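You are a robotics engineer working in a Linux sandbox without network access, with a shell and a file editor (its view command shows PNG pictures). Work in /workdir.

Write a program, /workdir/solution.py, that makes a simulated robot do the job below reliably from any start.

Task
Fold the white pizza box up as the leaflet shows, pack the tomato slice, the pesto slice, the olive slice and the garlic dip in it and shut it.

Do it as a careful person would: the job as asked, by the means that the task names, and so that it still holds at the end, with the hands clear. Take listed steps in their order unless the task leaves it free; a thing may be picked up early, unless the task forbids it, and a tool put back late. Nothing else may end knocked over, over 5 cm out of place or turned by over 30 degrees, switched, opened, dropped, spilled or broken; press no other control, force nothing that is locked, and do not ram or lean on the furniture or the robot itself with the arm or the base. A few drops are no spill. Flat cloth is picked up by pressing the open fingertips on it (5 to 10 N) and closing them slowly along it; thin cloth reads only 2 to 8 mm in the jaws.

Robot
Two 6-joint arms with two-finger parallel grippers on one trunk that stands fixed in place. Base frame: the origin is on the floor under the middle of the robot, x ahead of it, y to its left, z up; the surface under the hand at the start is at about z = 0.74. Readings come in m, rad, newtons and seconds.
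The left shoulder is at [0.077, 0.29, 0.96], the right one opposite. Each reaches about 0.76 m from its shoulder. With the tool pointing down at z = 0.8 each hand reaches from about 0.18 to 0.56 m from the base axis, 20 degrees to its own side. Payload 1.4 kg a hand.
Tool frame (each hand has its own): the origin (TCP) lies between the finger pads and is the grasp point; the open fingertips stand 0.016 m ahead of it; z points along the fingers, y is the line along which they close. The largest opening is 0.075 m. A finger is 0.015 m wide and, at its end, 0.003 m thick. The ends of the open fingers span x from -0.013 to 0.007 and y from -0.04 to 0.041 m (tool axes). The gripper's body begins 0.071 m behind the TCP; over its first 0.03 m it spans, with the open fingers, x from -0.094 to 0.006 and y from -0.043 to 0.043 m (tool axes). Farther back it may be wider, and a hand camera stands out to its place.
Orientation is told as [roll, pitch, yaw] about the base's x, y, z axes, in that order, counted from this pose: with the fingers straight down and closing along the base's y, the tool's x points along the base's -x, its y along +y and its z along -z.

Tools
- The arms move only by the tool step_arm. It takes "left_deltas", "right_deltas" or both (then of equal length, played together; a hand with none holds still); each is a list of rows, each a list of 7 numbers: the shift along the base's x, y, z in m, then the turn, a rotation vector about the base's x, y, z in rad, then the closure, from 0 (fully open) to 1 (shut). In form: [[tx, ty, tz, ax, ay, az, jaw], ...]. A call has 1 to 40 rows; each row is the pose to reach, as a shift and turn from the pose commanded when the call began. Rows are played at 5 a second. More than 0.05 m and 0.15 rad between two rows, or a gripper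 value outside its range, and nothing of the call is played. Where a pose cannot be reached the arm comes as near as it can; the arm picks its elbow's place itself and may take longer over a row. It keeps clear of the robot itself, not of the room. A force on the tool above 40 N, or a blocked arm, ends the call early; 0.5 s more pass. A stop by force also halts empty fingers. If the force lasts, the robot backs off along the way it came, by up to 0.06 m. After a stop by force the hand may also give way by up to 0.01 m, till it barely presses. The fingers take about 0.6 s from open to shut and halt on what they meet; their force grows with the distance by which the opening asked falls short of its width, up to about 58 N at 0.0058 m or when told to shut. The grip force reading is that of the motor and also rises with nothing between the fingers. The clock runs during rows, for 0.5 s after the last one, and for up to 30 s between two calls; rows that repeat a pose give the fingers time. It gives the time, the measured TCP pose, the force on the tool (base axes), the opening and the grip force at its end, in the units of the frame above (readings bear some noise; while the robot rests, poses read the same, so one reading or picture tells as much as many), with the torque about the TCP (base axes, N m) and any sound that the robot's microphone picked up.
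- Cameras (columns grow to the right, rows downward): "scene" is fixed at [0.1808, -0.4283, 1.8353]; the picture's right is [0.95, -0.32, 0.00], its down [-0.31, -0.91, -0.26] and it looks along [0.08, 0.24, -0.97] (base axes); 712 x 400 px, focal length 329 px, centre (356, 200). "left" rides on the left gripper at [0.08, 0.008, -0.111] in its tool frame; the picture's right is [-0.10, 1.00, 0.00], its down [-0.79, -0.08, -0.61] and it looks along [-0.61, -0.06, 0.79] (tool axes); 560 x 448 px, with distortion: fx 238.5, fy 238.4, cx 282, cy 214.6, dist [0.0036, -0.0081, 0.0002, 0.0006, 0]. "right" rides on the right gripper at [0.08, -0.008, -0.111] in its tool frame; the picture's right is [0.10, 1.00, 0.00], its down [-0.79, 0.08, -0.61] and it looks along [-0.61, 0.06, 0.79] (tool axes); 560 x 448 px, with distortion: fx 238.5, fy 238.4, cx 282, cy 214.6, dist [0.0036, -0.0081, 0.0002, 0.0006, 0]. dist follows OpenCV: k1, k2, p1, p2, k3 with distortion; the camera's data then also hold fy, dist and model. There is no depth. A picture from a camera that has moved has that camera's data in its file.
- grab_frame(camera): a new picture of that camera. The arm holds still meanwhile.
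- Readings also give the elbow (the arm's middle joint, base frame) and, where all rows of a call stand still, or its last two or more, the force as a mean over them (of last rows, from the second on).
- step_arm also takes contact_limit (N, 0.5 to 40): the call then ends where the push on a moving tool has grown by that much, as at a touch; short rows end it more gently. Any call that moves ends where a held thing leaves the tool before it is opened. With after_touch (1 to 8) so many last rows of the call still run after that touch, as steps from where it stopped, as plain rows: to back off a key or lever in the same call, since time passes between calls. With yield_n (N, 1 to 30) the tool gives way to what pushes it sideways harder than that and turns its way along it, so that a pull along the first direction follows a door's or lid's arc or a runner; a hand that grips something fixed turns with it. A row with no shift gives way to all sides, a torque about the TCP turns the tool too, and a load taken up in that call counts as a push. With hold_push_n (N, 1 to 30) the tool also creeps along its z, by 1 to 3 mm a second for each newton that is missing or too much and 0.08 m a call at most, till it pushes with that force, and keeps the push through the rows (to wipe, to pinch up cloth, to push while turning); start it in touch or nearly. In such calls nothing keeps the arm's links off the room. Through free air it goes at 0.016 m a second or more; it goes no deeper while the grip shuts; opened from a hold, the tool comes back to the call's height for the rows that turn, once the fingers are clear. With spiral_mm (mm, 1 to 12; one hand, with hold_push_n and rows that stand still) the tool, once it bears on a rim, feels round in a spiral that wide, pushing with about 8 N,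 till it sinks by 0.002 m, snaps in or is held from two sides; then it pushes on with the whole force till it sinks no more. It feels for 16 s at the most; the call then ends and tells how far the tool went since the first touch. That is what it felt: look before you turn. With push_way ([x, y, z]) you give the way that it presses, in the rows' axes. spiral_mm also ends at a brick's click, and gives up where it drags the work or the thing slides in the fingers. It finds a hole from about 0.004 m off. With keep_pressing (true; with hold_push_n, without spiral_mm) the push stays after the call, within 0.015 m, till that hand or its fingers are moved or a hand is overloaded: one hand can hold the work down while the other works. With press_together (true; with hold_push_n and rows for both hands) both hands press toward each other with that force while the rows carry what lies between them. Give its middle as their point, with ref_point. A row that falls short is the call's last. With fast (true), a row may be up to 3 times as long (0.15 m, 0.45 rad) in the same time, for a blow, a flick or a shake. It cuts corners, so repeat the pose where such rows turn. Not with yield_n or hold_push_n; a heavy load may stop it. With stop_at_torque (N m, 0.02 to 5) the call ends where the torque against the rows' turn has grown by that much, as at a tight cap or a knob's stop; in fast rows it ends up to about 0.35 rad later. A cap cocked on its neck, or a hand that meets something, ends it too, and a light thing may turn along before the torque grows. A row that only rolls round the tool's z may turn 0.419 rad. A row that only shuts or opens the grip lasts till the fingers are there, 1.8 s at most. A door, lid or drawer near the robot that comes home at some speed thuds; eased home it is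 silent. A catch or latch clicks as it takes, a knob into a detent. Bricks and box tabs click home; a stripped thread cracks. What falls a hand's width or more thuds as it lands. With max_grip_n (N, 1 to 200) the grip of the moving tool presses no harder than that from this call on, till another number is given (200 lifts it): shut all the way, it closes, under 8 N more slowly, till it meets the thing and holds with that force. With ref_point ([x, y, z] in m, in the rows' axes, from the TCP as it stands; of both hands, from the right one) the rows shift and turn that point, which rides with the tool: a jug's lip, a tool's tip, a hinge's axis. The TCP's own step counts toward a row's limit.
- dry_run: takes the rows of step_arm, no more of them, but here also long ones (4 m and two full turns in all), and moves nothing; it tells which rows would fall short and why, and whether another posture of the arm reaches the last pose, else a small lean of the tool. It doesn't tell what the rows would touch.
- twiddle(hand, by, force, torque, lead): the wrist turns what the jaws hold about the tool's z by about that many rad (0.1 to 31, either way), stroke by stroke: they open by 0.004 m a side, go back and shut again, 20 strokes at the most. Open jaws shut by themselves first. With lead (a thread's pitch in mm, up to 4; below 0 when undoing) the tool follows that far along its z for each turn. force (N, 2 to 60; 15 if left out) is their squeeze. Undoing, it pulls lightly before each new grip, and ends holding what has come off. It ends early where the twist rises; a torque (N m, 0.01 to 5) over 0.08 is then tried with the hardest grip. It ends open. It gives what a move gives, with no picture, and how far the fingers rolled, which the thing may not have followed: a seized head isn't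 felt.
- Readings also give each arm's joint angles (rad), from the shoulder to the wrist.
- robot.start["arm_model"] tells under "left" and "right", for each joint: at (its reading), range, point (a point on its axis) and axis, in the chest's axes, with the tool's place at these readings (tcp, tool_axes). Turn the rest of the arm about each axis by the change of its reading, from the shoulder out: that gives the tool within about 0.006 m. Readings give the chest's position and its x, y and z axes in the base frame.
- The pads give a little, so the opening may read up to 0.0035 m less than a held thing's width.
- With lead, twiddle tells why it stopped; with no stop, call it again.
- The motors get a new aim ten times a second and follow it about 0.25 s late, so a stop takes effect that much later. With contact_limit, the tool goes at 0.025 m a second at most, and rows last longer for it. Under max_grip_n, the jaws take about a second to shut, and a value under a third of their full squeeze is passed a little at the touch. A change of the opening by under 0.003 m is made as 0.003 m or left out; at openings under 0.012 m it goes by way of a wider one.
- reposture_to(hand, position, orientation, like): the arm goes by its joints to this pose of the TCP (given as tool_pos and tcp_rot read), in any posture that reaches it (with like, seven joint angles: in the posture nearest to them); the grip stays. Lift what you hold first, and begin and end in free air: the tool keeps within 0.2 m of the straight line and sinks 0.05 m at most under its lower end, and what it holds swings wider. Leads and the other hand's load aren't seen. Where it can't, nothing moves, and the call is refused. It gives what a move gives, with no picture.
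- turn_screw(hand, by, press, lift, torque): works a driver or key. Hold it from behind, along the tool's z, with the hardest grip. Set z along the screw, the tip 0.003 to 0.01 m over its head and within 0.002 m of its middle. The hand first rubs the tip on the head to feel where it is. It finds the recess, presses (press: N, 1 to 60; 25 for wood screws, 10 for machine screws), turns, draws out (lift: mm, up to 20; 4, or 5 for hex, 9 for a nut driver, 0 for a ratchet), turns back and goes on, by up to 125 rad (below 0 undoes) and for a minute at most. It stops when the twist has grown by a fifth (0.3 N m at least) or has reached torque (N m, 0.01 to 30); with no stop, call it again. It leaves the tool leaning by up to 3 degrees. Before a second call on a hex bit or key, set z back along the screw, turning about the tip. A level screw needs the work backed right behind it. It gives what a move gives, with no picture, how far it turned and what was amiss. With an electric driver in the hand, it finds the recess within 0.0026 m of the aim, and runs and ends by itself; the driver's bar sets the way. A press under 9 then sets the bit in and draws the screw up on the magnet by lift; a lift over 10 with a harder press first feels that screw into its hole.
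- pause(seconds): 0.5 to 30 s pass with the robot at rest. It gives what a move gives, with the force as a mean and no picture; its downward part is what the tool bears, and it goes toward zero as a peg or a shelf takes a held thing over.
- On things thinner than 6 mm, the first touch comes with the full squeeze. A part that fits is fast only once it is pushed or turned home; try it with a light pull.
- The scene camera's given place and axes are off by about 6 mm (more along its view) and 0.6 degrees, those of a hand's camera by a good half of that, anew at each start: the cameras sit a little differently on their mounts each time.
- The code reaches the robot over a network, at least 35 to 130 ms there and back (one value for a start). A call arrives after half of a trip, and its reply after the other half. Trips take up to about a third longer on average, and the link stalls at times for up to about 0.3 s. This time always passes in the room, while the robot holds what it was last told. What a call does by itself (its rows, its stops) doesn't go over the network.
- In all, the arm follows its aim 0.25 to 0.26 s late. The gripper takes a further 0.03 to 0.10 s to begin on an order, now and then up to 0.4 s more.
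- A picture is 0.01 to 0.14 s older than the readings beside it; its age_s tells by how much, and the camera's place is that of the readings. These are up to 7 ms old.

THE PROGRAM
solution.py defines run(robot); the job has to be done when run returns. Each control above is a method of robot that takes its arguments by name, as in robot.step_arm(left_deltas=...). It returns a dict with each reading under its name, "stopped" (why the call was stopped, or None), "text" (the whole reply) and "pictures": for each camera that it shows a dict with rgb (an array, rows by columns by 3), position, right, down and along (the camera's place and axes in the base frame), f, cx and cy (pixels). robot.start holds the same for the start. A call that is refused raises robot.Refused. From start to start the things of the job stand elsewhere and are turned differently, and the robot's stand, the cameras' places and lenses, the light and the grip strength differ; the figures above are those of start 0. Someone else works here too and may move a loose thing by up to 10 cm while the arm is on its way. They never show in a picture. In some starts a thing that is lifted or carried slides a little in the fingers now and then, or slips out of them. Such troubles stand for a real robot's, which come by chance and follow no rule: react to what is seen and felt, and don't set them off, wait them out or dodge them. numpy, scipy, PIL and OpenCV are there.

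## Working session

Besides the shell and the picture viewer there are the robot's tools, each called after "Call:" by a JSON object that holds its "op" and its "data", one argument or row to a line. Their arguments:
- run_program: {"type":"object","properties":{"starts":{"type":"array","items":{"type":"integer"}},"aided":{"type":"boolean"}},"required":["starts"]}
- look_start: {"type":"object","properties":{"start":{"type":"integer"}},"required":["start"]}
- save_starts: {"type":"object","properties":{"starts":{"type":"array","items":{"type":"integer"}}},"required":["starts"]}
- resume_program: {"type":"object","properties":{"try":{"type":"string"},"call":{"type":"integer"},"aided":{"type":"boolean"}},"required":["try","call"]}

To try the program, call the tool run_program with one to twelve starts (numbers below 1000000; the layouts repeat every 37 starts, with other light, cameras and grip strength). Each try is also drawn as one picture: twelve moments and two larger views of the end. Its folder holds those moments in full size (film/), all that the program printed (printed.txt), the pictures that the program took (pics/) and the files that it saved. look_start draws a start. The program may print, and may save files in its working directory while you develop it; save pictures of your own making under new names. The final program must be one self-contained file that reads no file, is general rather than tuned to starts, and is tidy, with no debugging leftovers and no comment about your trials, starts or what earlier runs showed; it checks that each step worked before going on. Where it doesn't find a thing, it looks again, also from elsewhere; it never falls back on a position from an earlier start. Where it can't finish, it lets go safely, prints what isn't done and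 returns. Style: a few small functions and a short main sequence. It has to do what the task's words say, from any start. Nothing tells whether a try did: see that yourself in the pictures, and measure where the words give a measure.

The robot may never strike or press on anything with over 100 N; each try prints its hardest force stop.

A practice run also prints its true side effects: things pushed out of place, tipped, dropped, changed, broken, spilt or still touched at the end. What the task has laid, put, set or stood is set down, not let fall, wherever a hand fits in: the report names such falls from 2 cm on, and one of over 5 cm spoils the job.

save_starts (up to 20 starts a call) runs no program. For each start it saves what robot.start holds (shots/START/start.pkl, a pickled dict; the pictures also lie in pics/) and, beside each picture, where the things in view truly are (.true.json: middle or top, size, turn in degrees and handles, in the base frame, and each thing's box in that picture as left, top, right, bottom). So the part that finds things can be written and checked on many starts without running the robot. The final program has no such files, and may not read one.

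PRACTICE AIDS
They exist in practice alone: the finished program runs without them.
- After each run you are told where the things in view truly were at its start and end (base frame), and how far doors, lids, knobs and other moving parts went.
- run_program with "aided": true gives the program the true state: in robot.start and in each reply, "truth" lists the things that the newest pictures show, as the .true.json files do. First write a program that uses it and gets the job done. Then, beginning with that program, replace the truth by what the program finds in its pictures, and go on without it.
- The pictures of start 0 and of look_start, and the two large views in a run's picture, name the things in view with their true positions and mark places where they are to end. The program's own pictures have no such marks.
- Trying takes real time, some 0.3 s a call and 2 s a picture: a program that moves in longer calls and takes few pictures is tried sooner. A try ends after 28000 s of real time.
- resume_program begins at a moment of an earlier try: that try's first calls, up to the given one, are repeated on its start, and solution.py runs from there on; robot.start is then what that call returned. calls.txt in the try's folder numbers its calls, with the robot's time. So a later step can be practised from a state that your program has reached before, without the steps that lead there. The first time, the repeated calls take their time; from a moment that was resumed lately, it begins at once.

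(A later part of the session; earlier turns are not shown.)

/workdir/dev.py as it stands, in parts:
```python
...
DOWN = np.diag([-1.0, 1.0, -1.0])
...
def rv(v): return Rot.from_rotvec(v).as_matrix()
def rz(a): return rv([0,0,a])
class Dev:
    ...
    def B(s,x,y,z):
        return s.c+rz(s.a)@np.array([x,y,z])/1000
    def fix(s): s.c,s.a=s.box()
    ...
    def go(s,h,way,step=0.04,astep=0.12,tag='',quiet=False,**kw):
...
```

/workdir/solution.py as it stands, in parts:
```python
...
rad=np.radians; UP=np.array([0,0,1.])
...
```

```bash
cd /workdir && ls
```

```text
base.py
cal1.py
cal2.py
cal3.py
cal4.py
dev.py
e1.py
e2.py
e3.py
e4.py
e5.py
e6.py
e7.py
e8.py
flat.py
geo0.py
kin.py
lay.py
mont.py
mount.py
pics
prim.py
rect.py
runs
shots
solution.py
start0
t1.py
v
```

```bash
cd /workdir && cat kin.py dev.py prim.py e8.py
```

```text
import numpy as np
from scipy.spatial.transform import Rotation as Rot
LO=np.array([-2.583,-1.536,0.035,-1.536,0.035,-2.059]); HI=np.array([3.019,2.059,3.054,1.536,3.107,2.059])
L1,L2,L3,L4,OFF,BEND=0.264,0.2522,0.074,0.1663,0.044,0.2403
def _r(ax,a):
    c,s=np.cos(a),np.sin(a)
    return np.array([[1,0,0],[0,c,-s],[0,s,c]]) if ax==0 else np.array([[c,0,s],[0,1,0],[-s,0,c]]) if ax==1 else np.array([[c,-s,0],[s,c,0],[0,0,1]])
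def ik(h,p,R):
    """q in a frame without mirror: q0 azimuth (ccw), q1,q2,q3 pitch, q4 side tilt (0 centre), q5 roll"""
    base=np.array([0.06,0.3 if h=='left' else -0.3,0.96])
    W=p+R@np.array([-OFF,0,-L4])-base
    az=np.arctan2(W[1],W[0]); M=_r(2,-az)@R
    z=M[:,2]; pit=np.arctan2(z[0],z[2])%(2*np.pi); side=np.arcsin(np.clip(z[1],-1,1))
    N=(_r(1,pit)@_r(0,-side)).T@M; roll=np.arctan2(N[1,0],N[0,0])
    r=np.hypot(W[0],W[1])-0.02-L3*np.sin(pit); hh=W[2]-L3*np.cos(pit)
    D=np.hypot(r,hh); c=(D*D-L1*L1-L2*L2)/(2*L1*L2)
    e=np.arccos(np.clip(c,-1,1)); q1=np.arctan2(r,hh)-np.arctan2(L2*np.sin(e),L1+L2*np.cos(e))
    q2=e+BEND
    return np.array([az,q1,q2,pit-q1-q2,side,roll]), L1+L2-D
def margin(h,p,R):
    q,slack=ik(h,p,R)
    return min(slack*10,1.536-abs(q[3]),1.536-abs(q[4]),2.059-abs(q[5]),2.059-q[1],3.054-q[2])
def fk(h,q):
    base=np.array([0.06,0.3 if h=='left' else -0.3,0.96]); A=_r(2,q[0])
    S=base+A@[0.02,0,0]; E=S+A@_r(1,q[1])@[0,0,L1]; J=E+A@_r(1,q[1]+q[2]-BEND)@[0,0,L2]
    P=A@_r(1,q[1]+q[2]+q[3]); W=J+P@[0,0,L3]; R=P@_r(0,-q[4])@_r(2,q[5])
    return W+R@[OFF,0,L4],R,(S,E,J,W,P)
import numpy as np, cv2, pickle, json
from scipy.spatial.transform import Rotation as Rot
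np.set_printoptions(precision=4, suppress=True, linewidth=160)
DOWN = np.diag([-1.0, 1.0, -1.0])
def rot_of(rpy): return Rot.from_euler('xyz', rpy).as_matrix() @ DOWN
def rpy_of(R): return Rot.from_matrix(R @ DOWN.T).as_euler('xyz')
def rv(v): return Rot.from_rotvec(v).as_matrix()
def rz(a): return rv([0,0,a])
class Dev:
    def __init__(s, robot):
        s.robot=robot; s.last=robot.start
        s.cmd={h:[np.array(robot.start[h+'_tool_pos']),rot_of(robot.start[h+'_tcp_rot'])] for h in ('left','right')}
        s.jaw={h:1-min(1,robot.start[h+'_finger_gap']/0.075) for h in ('left','right')}
        s.T={}; s.upd(robot.start); s.log=[]
    def upd(s,r):
        s.last=r
        for t in r.get('truth') or []: s.T[t['name'].replace('white pizza box ','')]=t
    def box(s):
        b=s.T['white pizza box']; return np.array([b['centre'][0],b['centre'][1],0.74]), np.radians(b['yaw']-180)
    def B(s,x,y,z):
        return s.c+rz(s.a)@np.array([x,y,z])/1000
    def fix(s): s.c,s.a=s.box()
    def rows(s,h,way,step=0.04,astep=0.12):
        p0,R0=s.cmd[h]; p,R,j=p0,R0,s.jaw[h]; rows=[]
        for w in way:
            p1,R1=np.array(w[0]),w[1]; j1=w[2] if len(w)>2 else j
            v=Rot.from_matrix(R1@R.T).as_rotvec()
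            n=int(max(np.linalg.norm(p1-p)/step,np.linalg.norm(v)/astep))+1
            for i in range(1,n+1):
                rows.append([*map(float,p+(p1-p)*i/n-p0),*map(float,Rot.from_matrix(rv(v*i/n)@R@R0.T).as_rotvec()),float(j+(j1-j)*i/n)])
            p,R,j=p1,R1,j1
        return rows,(p,R,j)
    def go(s,h,way,step=0.04,astep=0.12,tag='',quiet=False,**kw):
        rows,(p,R,j)=s.rows(h,way,step,astep)
        for w in way:
            if margin(h,np.array(w[0]),w[1])<0.02: raise SystemError(('REACH',h,w[0],ik(h,np.array(w[0]),w[1])))
        r=s.robot.step_arm(**{h+'_deltas':rows},**kw); s.upd(r)
        s.cmd[h]=[p,R]; s.jaw[h]=j
        q=np.array(r[h+'_tool_pos'])
        extra=[l[:150] for l in r['text'].split('\n') if not l.startswith(('left_','right_','chest','time','stopped','stops so far')) and 'allow a turn' not in l]
        if not quiet or extra or r['stopped']: print(tag,h,'t',r['time'],'cmd',p,'err',((q-p)*1000).round(1),'rerr',np.degrees(Rot.from_matrix(rot_of(r[h+'_tcp_rot'])@R.T).as_rotvec()).round(1),'F',r[h+'_force'],(r['stopped'] or '')[:90],extra or '')
        if r['stopped'] or extra: s.cmd[h]=[q,rot_of(r[h+'_tcp_rot'])]
        return r
    def pic(s,c):
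        r=s.robot.grab_frame(camera=c); s.upd(r); return r
    def angles(s):
        b=s.T['white pizza box']
        print('   box',b['centre'],b['yaw'],b['tilt'],{t['name'][16:]:t['now'] for t in s.last.get('truth') or [] if abs(t.get('now',0))>0.5})
rad=np.radians; UP=np.array([0,0,1.])
def report(d,tag,h,names):
    r=d.last; b=d.T['white pizza box']
    print(tag,[d.T[k]['now'] for k in names if k in d.T],'tilt',b['tilt'],'gap',r[h+'_finger_gap'],r[h+'_grip_force'],'F',r[h+'_force'],'err',((np.array(r[h+'_tool_pos'])-d.cmd[h][0])*1000).round(0),b['centre'][:2],b['yaw'])
def sync(d,h):
    d.cmd[h]=[np.array(d.last[h+'_tool_pos']),rot_of(d.last[h+'_tcp_rot'])]
def grip_gap(a,L,hh,lam):
    """gap at which a point hh up the outer pad lies L from the crease"""
    x,z=-a-hh*np.sin(lam),hh*np.cos(lam); b=x*np.cos(lam)+z*np.sin(lam)
    g=-b+np.sqrt(max(b*b-x*x-z*z+L*L,0)); th=np.arctan2(z+g*np.sin(lam),x+g*np.cos(lam))
    return g,th
def stroke(d,h,names,O,u,sx,L,theta,lam_max,a_max=25,N=13,P=22,gmin=None,hold=4,lam0=-3):
    A=rz(d.a); U=A@[*u,0]; t=np.cross(UP,U)*sx; R0=np.array([t,np.cross(-UP,t),-UP]).T; O=d.B(*O,3)
    side=-np.sign(R0[:,1]@U)
    a=min(75-7-L*np.cos(rad(theta)),a_max); hh=L*np.sin(rad(theta))
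    def pose(lam,g,z,gc=None):
        R=rv(np.cross(U,UP)*lam)@R0
        return (O-U*a/1000+UP*z/1000-R@np.array([0,side*g/2,15.5])/1000,R,1-(g if gc is None else gc)/75)
    l0=rad(lam0)
    d.go(h,[pose(l0,75,hh+25)],0.03,quiet=True)
    d.go(h,[pose(l0,75,3)],0.012,quiet=True)
    d.go(h,[pose(l0,75,3)]*8,quiet=True,hold_push_n=P,push_way=[0,0,-1]); report(d,' press',h,names)
    g0=grip_gap(a,L,hh,l0)[0]; way=[pose(l0,g,3,g) for g in np.arange(75,g0,-8)[1:]]
    for lam in [l0]*3+list(np.arange(l0,rad(lam_max)+.001,rad(3))):
        g,th=grip_gap(a,L,hh,lam); 
        if th-lam>rad(50): g=max(g-(th-lam-rad(50))*120,a*np.cos(lam)+3)
        gc=max(g-8,0) if gmin is None else gmin
        way.append(pose(lam,g,3,gc))
    d.go(h,way,0.03,0.1,quiet=True,hold_push_n=P,push_way=[0,0,-1],max_grip_n=N); report(d,' rolled a=%d'%a,h,names)
    d.go(h,way[-1:]*(hold*5),quiet=True,hold_push_n=P,push_way=[0,0,-1]); report(d,' held',h,names)
    g=d.last[h+'_finger_gap']*1000
    d.go(h,[pose(lam,gg,3) for gg in np.arange(g+4,75,6)]+[pose(lam,75,3)],quiet=True); report(d,' opened',h,names)
    d.go(h,[pose(lam,75,15),pose(0,75,20),pose(0,75,L+20)],0.02,0.12,quiet=True); report(d,'STROKE',h,names)
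def run(robot):
    d=Dev(robot); d.fix()
    d.go('left',[([0.25,0.35,0.98],DOWN,0)],quiet=True)
    for lam in (21,42,42):
        stroke(d,'right',['left side'],(91.5,-20),(1,0),-1,53.5,d.T['left side']['now'],lam)
        d.pic('right'); d.fix()
```

View /workdir/start0/pics/000_scene.png

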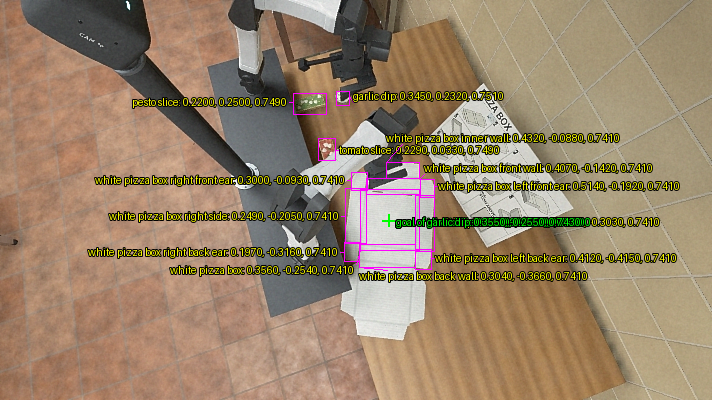

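```bash
cd /workdir && cat e7.py e6.py && cat flat.py mount.py && ls runs v pics | head -150
```

```text
def run(robot):
    d=Dev(robot); d.fix(); A=rz(d.a); rad=np.radians
    d.go('left',[([0.25,0.35,0.98],DOWN,0)],quiet=True)
    Y=-20
    def pose(lam,g,x,z,gc=None):
        R=A@rv([0,-rad(lam),0])@rz(np.pi/2)@DOWN   # tool x=-Y, y=-X
        return (d.B(x,Y,z)-R@np.array([0,g/2,15.5])/1000,R,1-(g if gc is None else gc)/75)
    def st(tag,way,step=0.006,astep=0.05,**kw):
        r=d.go('right',way,step=step,astep=astep,quiet=True,**kw); b=d.T['white pizza box']
        print(tag,d.T['left side']['now'],b['tilt'],'gap',r['right_finger_gap'],r['right_grip_force'],r['right_force'][2],((np.array(r['right_tool_pos'])-way[-1][0])*1000).round(0),b['centre'],b['yaw'])
    st('above',[pose(-3,75,78,30)],0.03,0.12)
    for N,gc,lams in ((13,55,(6,12,18)),(15,52,(6,14,22,30,40)),(15,30,(6,14,22,30,40))):
        st('down',[pose(-3,75,78,-12)],0.01)
        st('squeeze',[pose(-3,66,80,-12,gc)]*3,max_grip_n=N)
        for lam in lams:
            st(lam,[pose(lam,max(gc+6,62-lam/4) if gc>40 else 45,80,-12-12*np.sin(rad(lam))**2,gc)],astep=0.03)
        st('open',[pose(lam,75,78,5)]*3)
        st('back',[pose(-3,75,78,10)],astep=0.1); d.pic('right'); d.fix()
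def run(robot):
    d=Dev(robot); d.pic('scene'); d.fix(); A=rz(d.a); rad=np.radians
    RH=A@rv([0,-rad(15),0])@rv([-rad(25),0,0])@rz(-np.pi/2)@DOWN
    def hold(z): return (d.B(-65,15,z)-RH@np.array([6,0,15.5])/1000,RH,1)
    Y=0
    def pose(x,z,lean=0):
        R=A@rv([0,rad(lean),0])@rv([rad(15),0,0])@rz(np.pi/2)@DOWN   # tool x=-Y, y=-X
        return (d.B(91.5+x,Y,z)-R@np.array([6,3,15.5])/1000,R,1)
    def st(tag,way,step=0.006):
        r=d.go('right',way,step=step,astep=0.08,quiet=True); b=d.T['white pizza box']
        print(tag,d.T['left side']['now'],b['tilt'],r['right_force'],((np.array(r['right_tool_pos'])-way[-1][0])*1000).round(1),b['centre'],b['yaw'])
    up=d.cmd['right']; d.go('right',[(up[0]+[0,0,0.07],up[1],0)],quiet=True)
    st('above',[pose(60,70)],0.02)
    d.go('left',[hold(80)]); d.go('left',[hold(-1)],step=0.012)
    st('down',[pose(60,12)],0.01)
    def at(a,pre=25):
        a=rad(a)
        if a<rad(91): return pose(53.5*np.cos(a)-pre,53.5*np.sin(a)-12)
        return pose(42*np.cos(a)-pre*np.sin(a)**.5,42*np.sin(a)+6+pre*np.cos(a)*0.2)
    lo=35
    for top,wait in ((90,0),(90,0),(90,5),(90,10),(90,30),(90,60),(150,0),(180,0),(180,10),(180,30),(180,60)):
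        st(('to',top,wait),[at(a) for a in np.arange(lo,top+1,5.)],0.015)
        while wait>0: d.upd(robot.pause(seconds=min(30,wait))); wait-=30
        lo=40
        st('  rel',[at(a,-8) for a in np.arange(top,lo-1,-10)],0.02)
    d.upd(robot.pause(seconds=30)); print(d.T['left side']['now'])
import numpy as np, cv2
from scipy.spatial.transform import Rotation as Rot
from scipy.ndimage import map_coordinates
HALF=[(0,207),(33.5,207),(34,209.5),(66,209.5),(66.5,207),(85,207),(88,152),(131,152),(143,134),(143,93),(145,93),(145,-93),(143,-93),(143,-134),(131,-152),(94,-152),(87,-153),(100,-159),(112,-171),(122,-185),(132,-203),(132,-310),(87,-327),(87,-333),(82,-333),(70,-378),(0,-378)]
def outline(half=HALF,step=4):
    P=np.array(half+[(-x,y) for x,y in half[::-1]],float); pts=[];nrm=[];ids=[]
    polys=[P]+[np.array([(s-18.3,87.3),(s+18.3,87.3),(s+18.3,91.7),(s-18.3,91.7)],float) for s in (-50.4,50.4)]
    for k,P in enumerate(polys):
        for i in range(len(P)):
            a,b=P[i],P[(i+1)%len(P)]; L=np.linalg.norm(b-a)
            if L<(8 if k==0 else 3): continue
            t=(b-a)/L
            n=max(1,int((L-4)/step))
            for s in (np.arange(n)+.5)/n*(L-4)+2: pts.append([*(a+t*s),3]); nrm.append([-t[1],t[0],0]); ids.append(k*100+i)
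    return np.array(pts)/1000,np.array(nrm),np.array(ids)
def cam_of(p): return np.array(p['position'],float),Rot.from_matrix(np.array([p['right'],p['down'],p['along']]).T).as_matrix()
def proj(p,C,R,P):
    d=(P-C)@R; z=np.maximum(d[...,2],1e-3); x=d[...,0]/z; y=d[...,1]/z
    if 'dist' in p:
        k1,k2,p1,p2,k3=p['dist']; r2=np.minimum(x*x+y*y,3); g=1+k1*r2+k2*r2*r2+k3*r2**3
        x,y=x*g+2*p1*x*y+p2*(r2+2*x*x), y*g+p1*(r2+2*y*y)+2*p2*x*y
    return np.stack([p['cx']+p['f']*x,p['cy']+p.get('fy',p['f'])*y],-1)
def fit(p,C,R,model,ranges=(30,20,12,8,5,3,3),sig=(0.012,0.06)):
    pts,nrm,ids=model
    im=cv2.GaussianBlur(p['rgb'].astype(np.float32),(0,0),0.8); B=im[...,2]; sat=(im[...,0]-im[...,2])/(im[...,0]+20)
    H,W=B.shape; C0,R0=C,R
    for rg in ranges:
        uv=proj(p,C,R,pts); t=proj(p,C,R,pts+np.cross([0,0,1],nrm)*1e-3)-uv; n=np.stack([t[:,1],-t[:,0]],1); n/=np.linalg.norm(n,axis=1)[:,None]+1e-9
        n*=np.sign(np.sum(n*(proj(p,C,R,pts+nrm*1e-3)-uv),1))[:,None]
        ok=(uv[:,0]>3)&(uv[:,0]<W-4)&(uv[:,1]>3)&(uv[:,1]<H-4)&(((pts-C)@R)[:,2]>0.03)
        if rg>6: ok&=ids<100
        s=np.arange(-rg-4,rg+4.1,0.5); S=uv[:,None]+n[:,None]*s[None,:,None]
        b=map_coordinates(B,[S[...,1],S[...,0]],order=1,mode='nearest'); sa=map_coordinates(sat,[S[...,1],S[...,0]],order=1,mode='nearest')
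        g=(b[:,6:-10]-b[:,10:-6]); g=g/(b[:,4:-12]+30)
        wood=np.maximum(sa[:,16:],sa[:,12:-4])-sa[:,2:-14]
        sc=g*(wood>0.12)*(1-0.3*np.abs(s[8:-8])/rg); k=np.argmax(sc,1); i=np.arange(len(k)); ok&=(sc[i,k]>0.1)&(k>0)&(k<sc.shape[1]-1)
        g=(b[:,6:-10]-b[:,10:-6]); k=np.clip(k,1,sc.shape[1]-2)
        for _ in range(2): k=np.clip(k+(g[i,k+1]>g[i,k])-1*(g[i,k-1]>g[i,k]),1,sc.shape[1]-2)
        off=s[8:-8][k]+0.5*np.clip(0.5*(g[i,k-1]-g[i,k+1])/(g[i,k-1]-2*g[i,k]+g[i,k+1]-1e-6),-1,1)
        tgt=(uv+n*off[:,None])[ok]; n=n[ok]; P=pts[ok]
        for it in range(5):
            u0=proj(p,C,R,P); r=np.sum((tgt-u0)*n,1); J=np.zeros((len(P),6))
            for j in range(6):
                e=np.zeros(6); e[j]=1e-5; J[:,j]=np.sum((proj(p,C+e[:3],Rot.from_rotvec(e[3:]).as_matrix()@R,P)-u0)*n,1)/1e-5
            c=max(0.5,rg/(3+2*it)); w=1/(1+(r/c)**2)/c**2/4
            L=np.diag([sig[0]**-2]*3+[sig[1]**-2]*3); x0=np.r_[C0-C,Rot.from_matrix(R0@R.T).as_rotvec()]
            A=J.T@(J*w[:,None])+L; x=np.linalg.solve(A,J.T@(w*r)+L@x0)
            C=C+x[:3]; R=Rot.from_rotvec(x[3:]).as_matrix()@R
    return C,R,dict(r=r,ok=ok,tgt=tgt,A=A,n=n)
from flat import *; from dev import *
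MOUNT={'left':(np.array([0.0804,0.008,-0.1115]),rv([-0.4963,-0.5475,1.6019])),'right':(np.array([0.0804,-0.008,-0.1115]),rv([-0.5335,-0.4841,1.4159]))}
def fit_mount(p,h,segs,ranges=(22,12,6,3,2)):
    C0,R0=MOUNT[h]; C,R=C0,R0
    G=cv2.GaussianBlur(np.log(p['rgb'].astype(np.float32).max(2)+20),(0,0),0.7)
    P=[];T=[];sg=[];ids=[]
    for s in (1,-1):
        for i,(a,b) in enumerate(segs):
            a=np.array(a)*[1,s,1]/1000;b=np.array(b)*[1,s,1]/1000
            for t in np.linspace(0.1,0.9,9) if np.linalg.norm(b-a)>0.005 else [0.4,0.5,0.6]: P.append(a+(b-a)*t); T.append((b-a)*1e-3); sg.append(s); ids.append(i+t)
    P=np.array(P);T=np.array(T);sg=np.array(sg)
    for rg in ranges:
        uv=proj(p,C,R,P); t=proj(p,C,R,P+T)-uv; n=np.stack([t[:,1],-t[:,0]],1)*sg[:,None]; n/=np.linalg.norm(n,axis=1)[:,None]
        s=np.arange(-rg-1,rg+1.1,0.25); S=uv[:,None]+n[:,None]*s[None,:,None]; b=map_coordinates(G,[S[...,1],S[...,0]],order=1)
        if rg<4: b=np.exp(b)/np.exp(b[:,:1])
        g=(b[:,8:]-b[:,:-8])*(1-0.3*abs(s[4:-4])/rg); k=g.argmax(1); ok=g.max(1)>0.12; tgt=uv+n*s[4:-4][k][:,None]
        for it in range(5):
            u0=proj(p,C,R,P); r=np.sum((tgt-u0)*n,1); J=np.zeros((len(P),6))
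            for j in range(6):
                e=np.zeros(6); e[j]=1e-5; J[:,j]=np.sum((proj(p,C+e[:3],rv(e[3:])@R,P)-u0)*n,1)/1e-5
            c=max(0.5,rg/(2+2*it)); w=ok/(1+(r/c)**2)/c**2/2
            L=np.diag([0.004**-2]*3+[0.004**-2]*3); x0=np.r_[C0-C,Rot.from_matrix(R0@R.T).as_rotvec()]
            x=np.linalg.solve(J.T@(J*w[:,None])+L,J.T@(w*r)+L@x0); C=C+x[:3]; R=rv(x[3:])@R
    return C,R,dict(r=r,ok=ok,tgt=tgt,n=n,ids=np.array(ids),sg=sg,P=P)
def segs_of(V): return [(V[i],V[i+1]) for i in range(len(V)-1)]
if __name__=='__main__':
    from scipy.optimize import least_squares
    p=pickle.load(open('shots/3/start.pkl','rb'))['pictures']['right']; C,R=MOUNT['right']; C=C+[0,0.0004,-0.0025]
    def back(u,v,ax,val):
        d=R@np.array([(u/2+80-.25-p['cx'])/p['f'],(v/2+150-.25-p['cy'])/p['f'],1]); return (C+d*(val/1000-C[ax])/d[ax])*1000
    V=[back(521,340,1,39.5),back(518,125,1,37.7),back(528,79,0,5),back(537,79,0,5),back(575,133,0,5),back(720,268,0,5),back(740,304,0,5),back(705,345,0,5)]
    V=np.array(V); print(V.round(1))
    pics=[(h,pickle.load(open(f'shots/{s}/start.pkl','rb'))['pictures'][h]) for s in range(20) for h in ('left','right')]
    for it in range(4):
        F=[fit_mount(p,h,segs_of(V)) for h,p in pics]
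        D=np.array([np.r_[(f[0]-MOUNT[h][0])*1000,np.degrees(Rot.from_matrix(f[1]@MOUNT[h][1].T).as_rotvec())] for f,(h,p) in zip(F,pics)])
        print('mean',D.mean(0).round(2),'sd',D.std(0).round(2),'good',np.array([(abs(f[2]['r'])<0.7).mean() for f in F]).round(1))
        m=D.mean(0); m[3:]=0
        def res(x):
            W=V+x.reshape(-1,3); o=[]
            for f,(h,p) in zip(F,pics):
                i=f[2]['ids'].astype(int); t=(f[2]['ids']-i)[:,None]; P=(W[i]*(1-t)+W[i+1]*t)/1000; P[:,1]*=f[2]['sg']
                o.append(np.sum((proj(p,f[0]-m[:3]/1000,f[1],P)-f[2]['tgt'])*f[2]['n'],1)*f[2]['ok'])
            return np.r_[np.concatenate(o),x*0.7]
        V=V+least_squares(res,np.zeros(V.size),loss='cauchy',f_scale=0.6).x.reshape(-1,3)
    print(V.round(1).tolist()); print(D[[6,7,32,33]].round(1))
pics:

runs:
002_start0
003_start3
004_start3
005_start3
006_start3
007_start3
008_start3
009_start3
010_start3
011_start3
012_start16
012_start3
013_start3
014_start8
015_start8
016_start3
017_start3
018_start3
019_start3
020_start3
021_start3
022_start3
023_start3
024_start3
025_start3
026_start3

v:
a.png
b.png
c.png
lay.png
m.png
s0.png
sc0.png
sc12.png
sc18.png
sc6.png
tex.png
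```

View /workdir/v/lay.png

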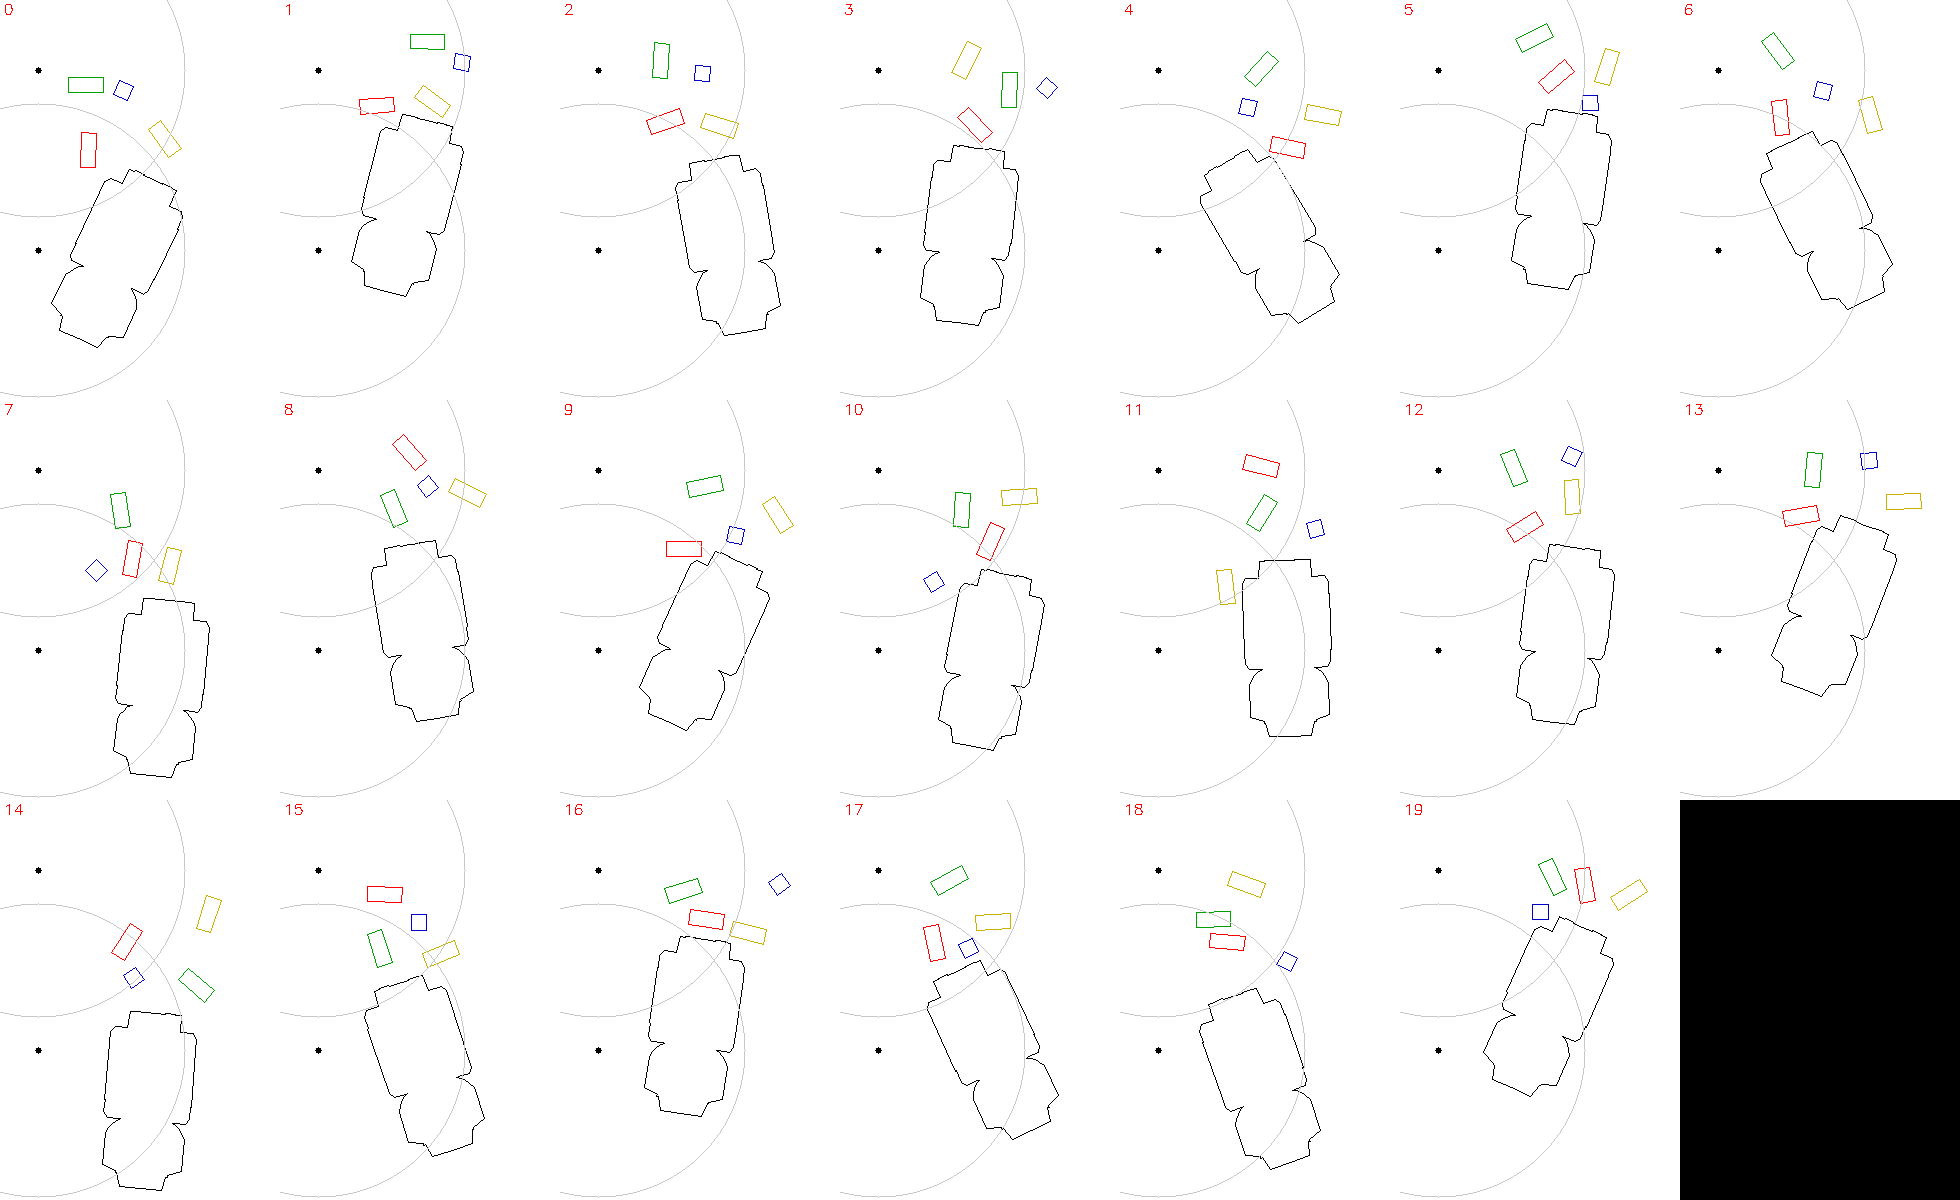

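```bash
cd /workdir && cat cal4.py | head -80; cat > e9.py <<'EOF'
def run(robot):
    d=Dev(robot); d.fix(); A=rz(d.a); rad=np.radians; L=[]
    d.go('left',[([0.25,0.35,0.98],DOWN,0)],quiet=True)
    def rec(r): L.append((d.cmd['right'][0].copy(),d.cmd['right'][1].copy(),{k:v for k,v in r.items() if k.startswith('right_')},r['stopped']))
    for (tx,ty,rl) in ((0,0,0),(20,0,0),(0,-25,90),(-15,-15,-60),(0,-40,90)):
        R=A@rv([rad(tx),0,0])@rv([0,rad(ty),0])@rz(rad(rl))@DOWN
        def P(x,y,z): return (d.B(x,y,z)-R@np.array([0,0,15.5])/1000,R,1)
        rec(d.go('right',[P(0,-30,50)],quiet=True))
        for w in ((0,-30,10),(0,-30,0),(0,-30,-6),(10,-30,-6),(0,-20,-6),(-10,-30,-6),(0,-40,-6),(0,-30,-6),(0,-30,30)):
            rec(d.go('right',[P(*w)]*3,step=0.01,quiet=True))
    pickle.dump(L,open('stiff.pkl','wb'))
EOF
cat kin.py dev.py e9.py > solution.py
```

```text
exec(open('cal2.py').read().split('for run in')[0])
from kin import L1,L2,L3,L4,OFF,BEND
def fk2(h,q,e,t):
    P=np.array([0.06,0.3 if h=='left' else -0.3,0.96])+t[0]; A=rv(e[0])@_r(2,q[0])
    P=P+A@([0.02,0,0]+t[1]); A=A@rv(e[1])@_r(1,q[1])
    P=P+A@([0,0,L1]+t[2]); A=A@rv(e[2])@_r(1,q[2]-BEND)
    P=P+A@([0,0,L2]+t[3]); A=A@rv(e[3])@_r(1,q[3]+BEND)
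    P=P+A@([0,0,L3]+t[4]); A=A@rv(e[4])@_r(0,-q[4])@rv(e[5])@_r(2,q[5])
    return P+A@[OFF,0,L4],A
for run in sys.argv[1:]:
  c,a,out=pickle.load(open(run+'/fit.pkl','rb'));  start=pickle.load(open(run+'/calib.pkl','rb'))[2]
  for mode in ('base','axes','axes+t','axes+t+sin','sin'):
    for h in ('right','left'):
        D=[]
        for hh,r,C,R,C1,R1,A,good in out:
            if hh!=h: continue
            Cw=c+rz(a)@C; Rw=rz(a)@R; q=qof(h,Cw,Rw); p,Rt,_=fk(h,q)
            if good>0.75: D.append((q,Rt.T@(Cw-p),Rt.T@Rw,C1,R1,np.linalg.cholesky(np.linalg.inv(np.linalg.inv(A)+np.diag([3e-7]*3+[3e-6]*3))).T,grav(h,q)))
        S=np.r_[[0.04]*6,[0.004]*3,[0.007]*3,[0.01]*6,0.0004,0.0004,0.005,[0.02*('sin'!=mode)]*3,[0.01*('axes' in mode)]*15,[0.003*('+t' in mode)]*15,[0.02*('sin' in mode)]*12]
        def res(y,show=False):
            o=[];e=[];x=y*S
            for q,ct,Rc,C1,R1,L,g in D:
                p,Rt=fk2(h,q+x[:6]+x[12:18]*g+x[54:60]*np.sin(q)+x[60:66]*np.cos(q),x[21:39].reshape(6,3),x[39:54].reshape(5,3)); C=(p+Rt@(ct+x[6:9])-c-[x[18],x[19],0])@rz(a+x[20]); R=rz(a+x[20]).T@Rt@rv(x[9:12])@Rc
                d=np.r_[C-C1,Rot.from_matrix(R@R1.T).as_rotvec()]; o.append(L@d)
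                tip=Rc.T@(np.array([0,0,0.015])-ct); e.append(np.r_[(C+R@tip-C1-R1@tip)*1000,np.degrees(d[3:])])
            if show: return np.array(e)
            return np.r_[np.concatenate(o),y]
        s=least_squares(res,np.zeros(66),loss='soft_l1',f_scale=2,max_nfev=12); x=s.x*S; e=res(s.x,1)
        print(run[-7:],mode,h,round(s.cost),'rms',np.sqrt((e**2).mean(0)).round(2),'off',np.degrees(x[:6]).round(1),'cam',(x[6:9]*1e3).round(1),'g',np.degrees(x[12:18]).round(2))
        if mode=='axes+t': print('      ',np.degrees(x[21:39]).reshape(6,3).round(1).tolist(),(x[39:54]*1e3).reshape(5,3).round(1).tolist())
```

Call:
{"op": "run_program", "data": {
  "starts": [3],
  "aided": true
}}

```text
start 3: the program ran to its end; ended at 84 s after 51 calls; force stops 7, the hardest at 47 N; side effects: none; picture: runs/027_start3/film.png
truly, at the start (base frame, m): white pizza box middle [0.371, -0.167, 0.741], turned 173.0 degrees; tomato slice middle [0.384, 0.117, 0.749], turned 44.0 degrees; white pizza box inside top [0.371, -0.169, 0.743], turned 173.0 degrees; pesto slice middle [0.499, 0.233, 0.749], turned 179.0 degrees; olive slice middle [0.355, 0.332, 0.749], turned -27.0 degrees; garlic dip middle [0.623, 0.24, 0.751], turned -133.0 degrees; white pizza box right front ear middle [0.268, -0.032, 0.741], turned to -0.0 degrees (shut 90.0, open 0.0); white pizza box right side middle [0.254, -0.153, 0.741], turned to -0.0 degrees (shut 90.0, open 0.0); white pizza box front wall middle [0.386, -0.045, 0.741], turned to -0.0 degrees (shut 90.0, open 0.0); white pizza box wall top middle [0.389, -0.015, 0.741], turned to -0.0 degrees (shut 90.0, open 0.0); white pizza box inner wall middle [0.393, 0.014, 0.741], turned to -0.0 degrees (shut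 90.0, open 0.0); white pizza box right back ear middle [0.24, -0.275, 0.741], turned to 0.0 degrees (shut 90.0, open 0.0); white pizza box left front ear middle [0.503, -0.06, 0.741], turned to -0.0 degrees (shut 90.0, open 0.0); white pizza box back wall middle [0.357, -0.29, 0.741], turned to -0.0 degrees (shut 90.0, open 0.0); white pizza box left side middle [0.489, -0.181, 0.741], turned to 0.0 degrees (shut 90.0, open 0.0); white pizza box left back ear middle [0.474, -0.303, 0.741], turned to 0.0 degrees (shut 90.0, open 0.0)
truly, at the end (base frame, m): white pizza box middle [0.396, -0.17, 0.741], turned 174.0 degrees; tomato slice middle [0.384, 0.117, 0.749], turned 44.0 degrees; white pizza box inside top [0.396, -0.172, 0.743], turned 174.0 degrees; pesto slice middle [0.499, 0.233, 0.749], turned 179.0 degrees; olive slice middle [0.355, 0.332, 0.749], turned -27.0 degrees; garlic dip middle [0.623, 0.24, 0.751], turned -133.0 degrees; white pizza box right side middle [0.278, -0.158, 0.742], turned to 0.3 degrees (shut 90.0, open 0.0); white pizza box back wall middle [0.383, -0.293, 0.741], turned to -0.0 degrees (shut 90.0, open 0.0); white pizza box right back ear middle [0.266, -0.28, 0.742], turned to 0.2 degrees (shut 90.0, open 0.0); white pizza box left side middle [0.514, -0.183, 0.742], turned to 0.3 degrees (shut 90.0, open 0.0); white pizza box front wall middle [0.409, -0.048, 0.742], turned to 0.1 degrees (shut 90.0, open 0.0); white pizza box left back ear middle [0.501, -0.304, 0.742], turned to 0.2 degrees (shut 90.0, open 0.0); white pizza box right front ear middle [0.291, -0.036, 0.742], turned to -0.0 degrees (shut 90.0, open 0.0); white pizza box wall top middle [0.412, -0.018, 0.742], turned to -0.0 degrees (shut 90.0, open 0.0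); white pizza box lid middle [0.371, -0.41, 0.741], turned to -0.0 degrees (shut 90.0, open 0.0); white pizza box right lid wing middle [0.263, -0.402, 0.742], turned to 0.2 degrees (shut 90.0, open 0.0)
truly, parts that move: white pizza box right front ear turns from 90 (shut) to 0 (open) degrees: -0 at the start, -0 to -0 on the way, -0 at the end; white pizza box right side turns from 90 (shut) to 0 (open) degrees: -0 at the start, -0 to 0.3 on the way, 0.3 at the end; white pizza box front wall turns from 90 (shut) to 0 (open) degrees: -0 at the start, -0 to 0.2 on the way, 0.1 at the end; white pizza box wall top turns from 90 (shut) to 0 (open) degrees: -0 at the start, -0 to -0 on the way, -0 at the end; white pizza box inner wall turns from 90 (shut) to 0 (open) degrees: -0 at the start, -0 to -0 on the way, -0 at the end; white pizza box right back ear turns from 90 (shut) to 0 (open) degrees: 0 at the start, 0 to 0.2 on the way, 0.2 at the end; white pizza box left front ear turns from 90 (shut) to 0 (open) degrees: -0 at the start, -0 to -0 on the way, -0 at the end; white pizza box back wall turns from 90 (shut) to 0 (open) degrees: -0 at the start, -0 to 0.1 on the way, -0 at the end
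 right t 40.3 cmd [ 0.3708 -0.1972  0.748 ] err [ 6.8 -3.  12.4] rerr [-2.6 -3.5 -0.5] F [1.0, -0.3, 1.4] stopped in row 3 (right hand): the force on the tool passed its limit at 40 N (the reading 
 right t 57.5 cmd [ 0.3638 -0.1924  0.7485] err [-4.9 -0.4 10. ] rerr [-0.5 -0.9  1.1] F [-4.3, 0.7, 17.0] stopped in row 3 (right hand): the force on the tool passed its limit at 44 N (the reading 
 right t 58.6 cmd [ 0.3738 -0.1937  0.7485] err [-14.4   1.1  10. ] rerr [0.  2.8 1.5] F [-1.6, 0.3, 17.1] stopped in row 3 (right hand): the force on the tool passed its limit at 47 N (the reading 
 right t 59.8 cmd [ 0.3651 -0.1825  0.7485] err [-5.8 -9.6 10.3] rerr [-2.9  1.5  1.4] F [-2.3, 1.1, 15.6] stopped in row 3 (right hand): the force on the tool passed its limit at 45 N (the reading 
 right t 61.3 cmd [ 0.3539 -0.1912  0.7485] err [ 4.5 -1.4  9.7] rerr [-1.1 -0.7  0.9] F [-2.8, 1.2, 18.9] stopped in row 4 (right hand): the force on the tool passed its limit at 45 N (the reading 
 right t 62.6 cmd [ 0.3626 -0.2024  0.7485] err [-3.3  9.   9.3] rerr [2.  0.8 0.8] F [-3.8, -1.3, 19.6] stopped in row 4 (right hand): the force on the tool passed its limit at 41 N (the reading 
 right t 63.9 cmd [ 0.3638 -0.1924  0.7485] err [-4.7 -0.2  9.9] rerr [-0.1  1.5  1. ] F [-2.0, -0.4, 16.8] stopped in row 4 (right hand): the force on the tool passed its limit at 45 N (the reading
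```

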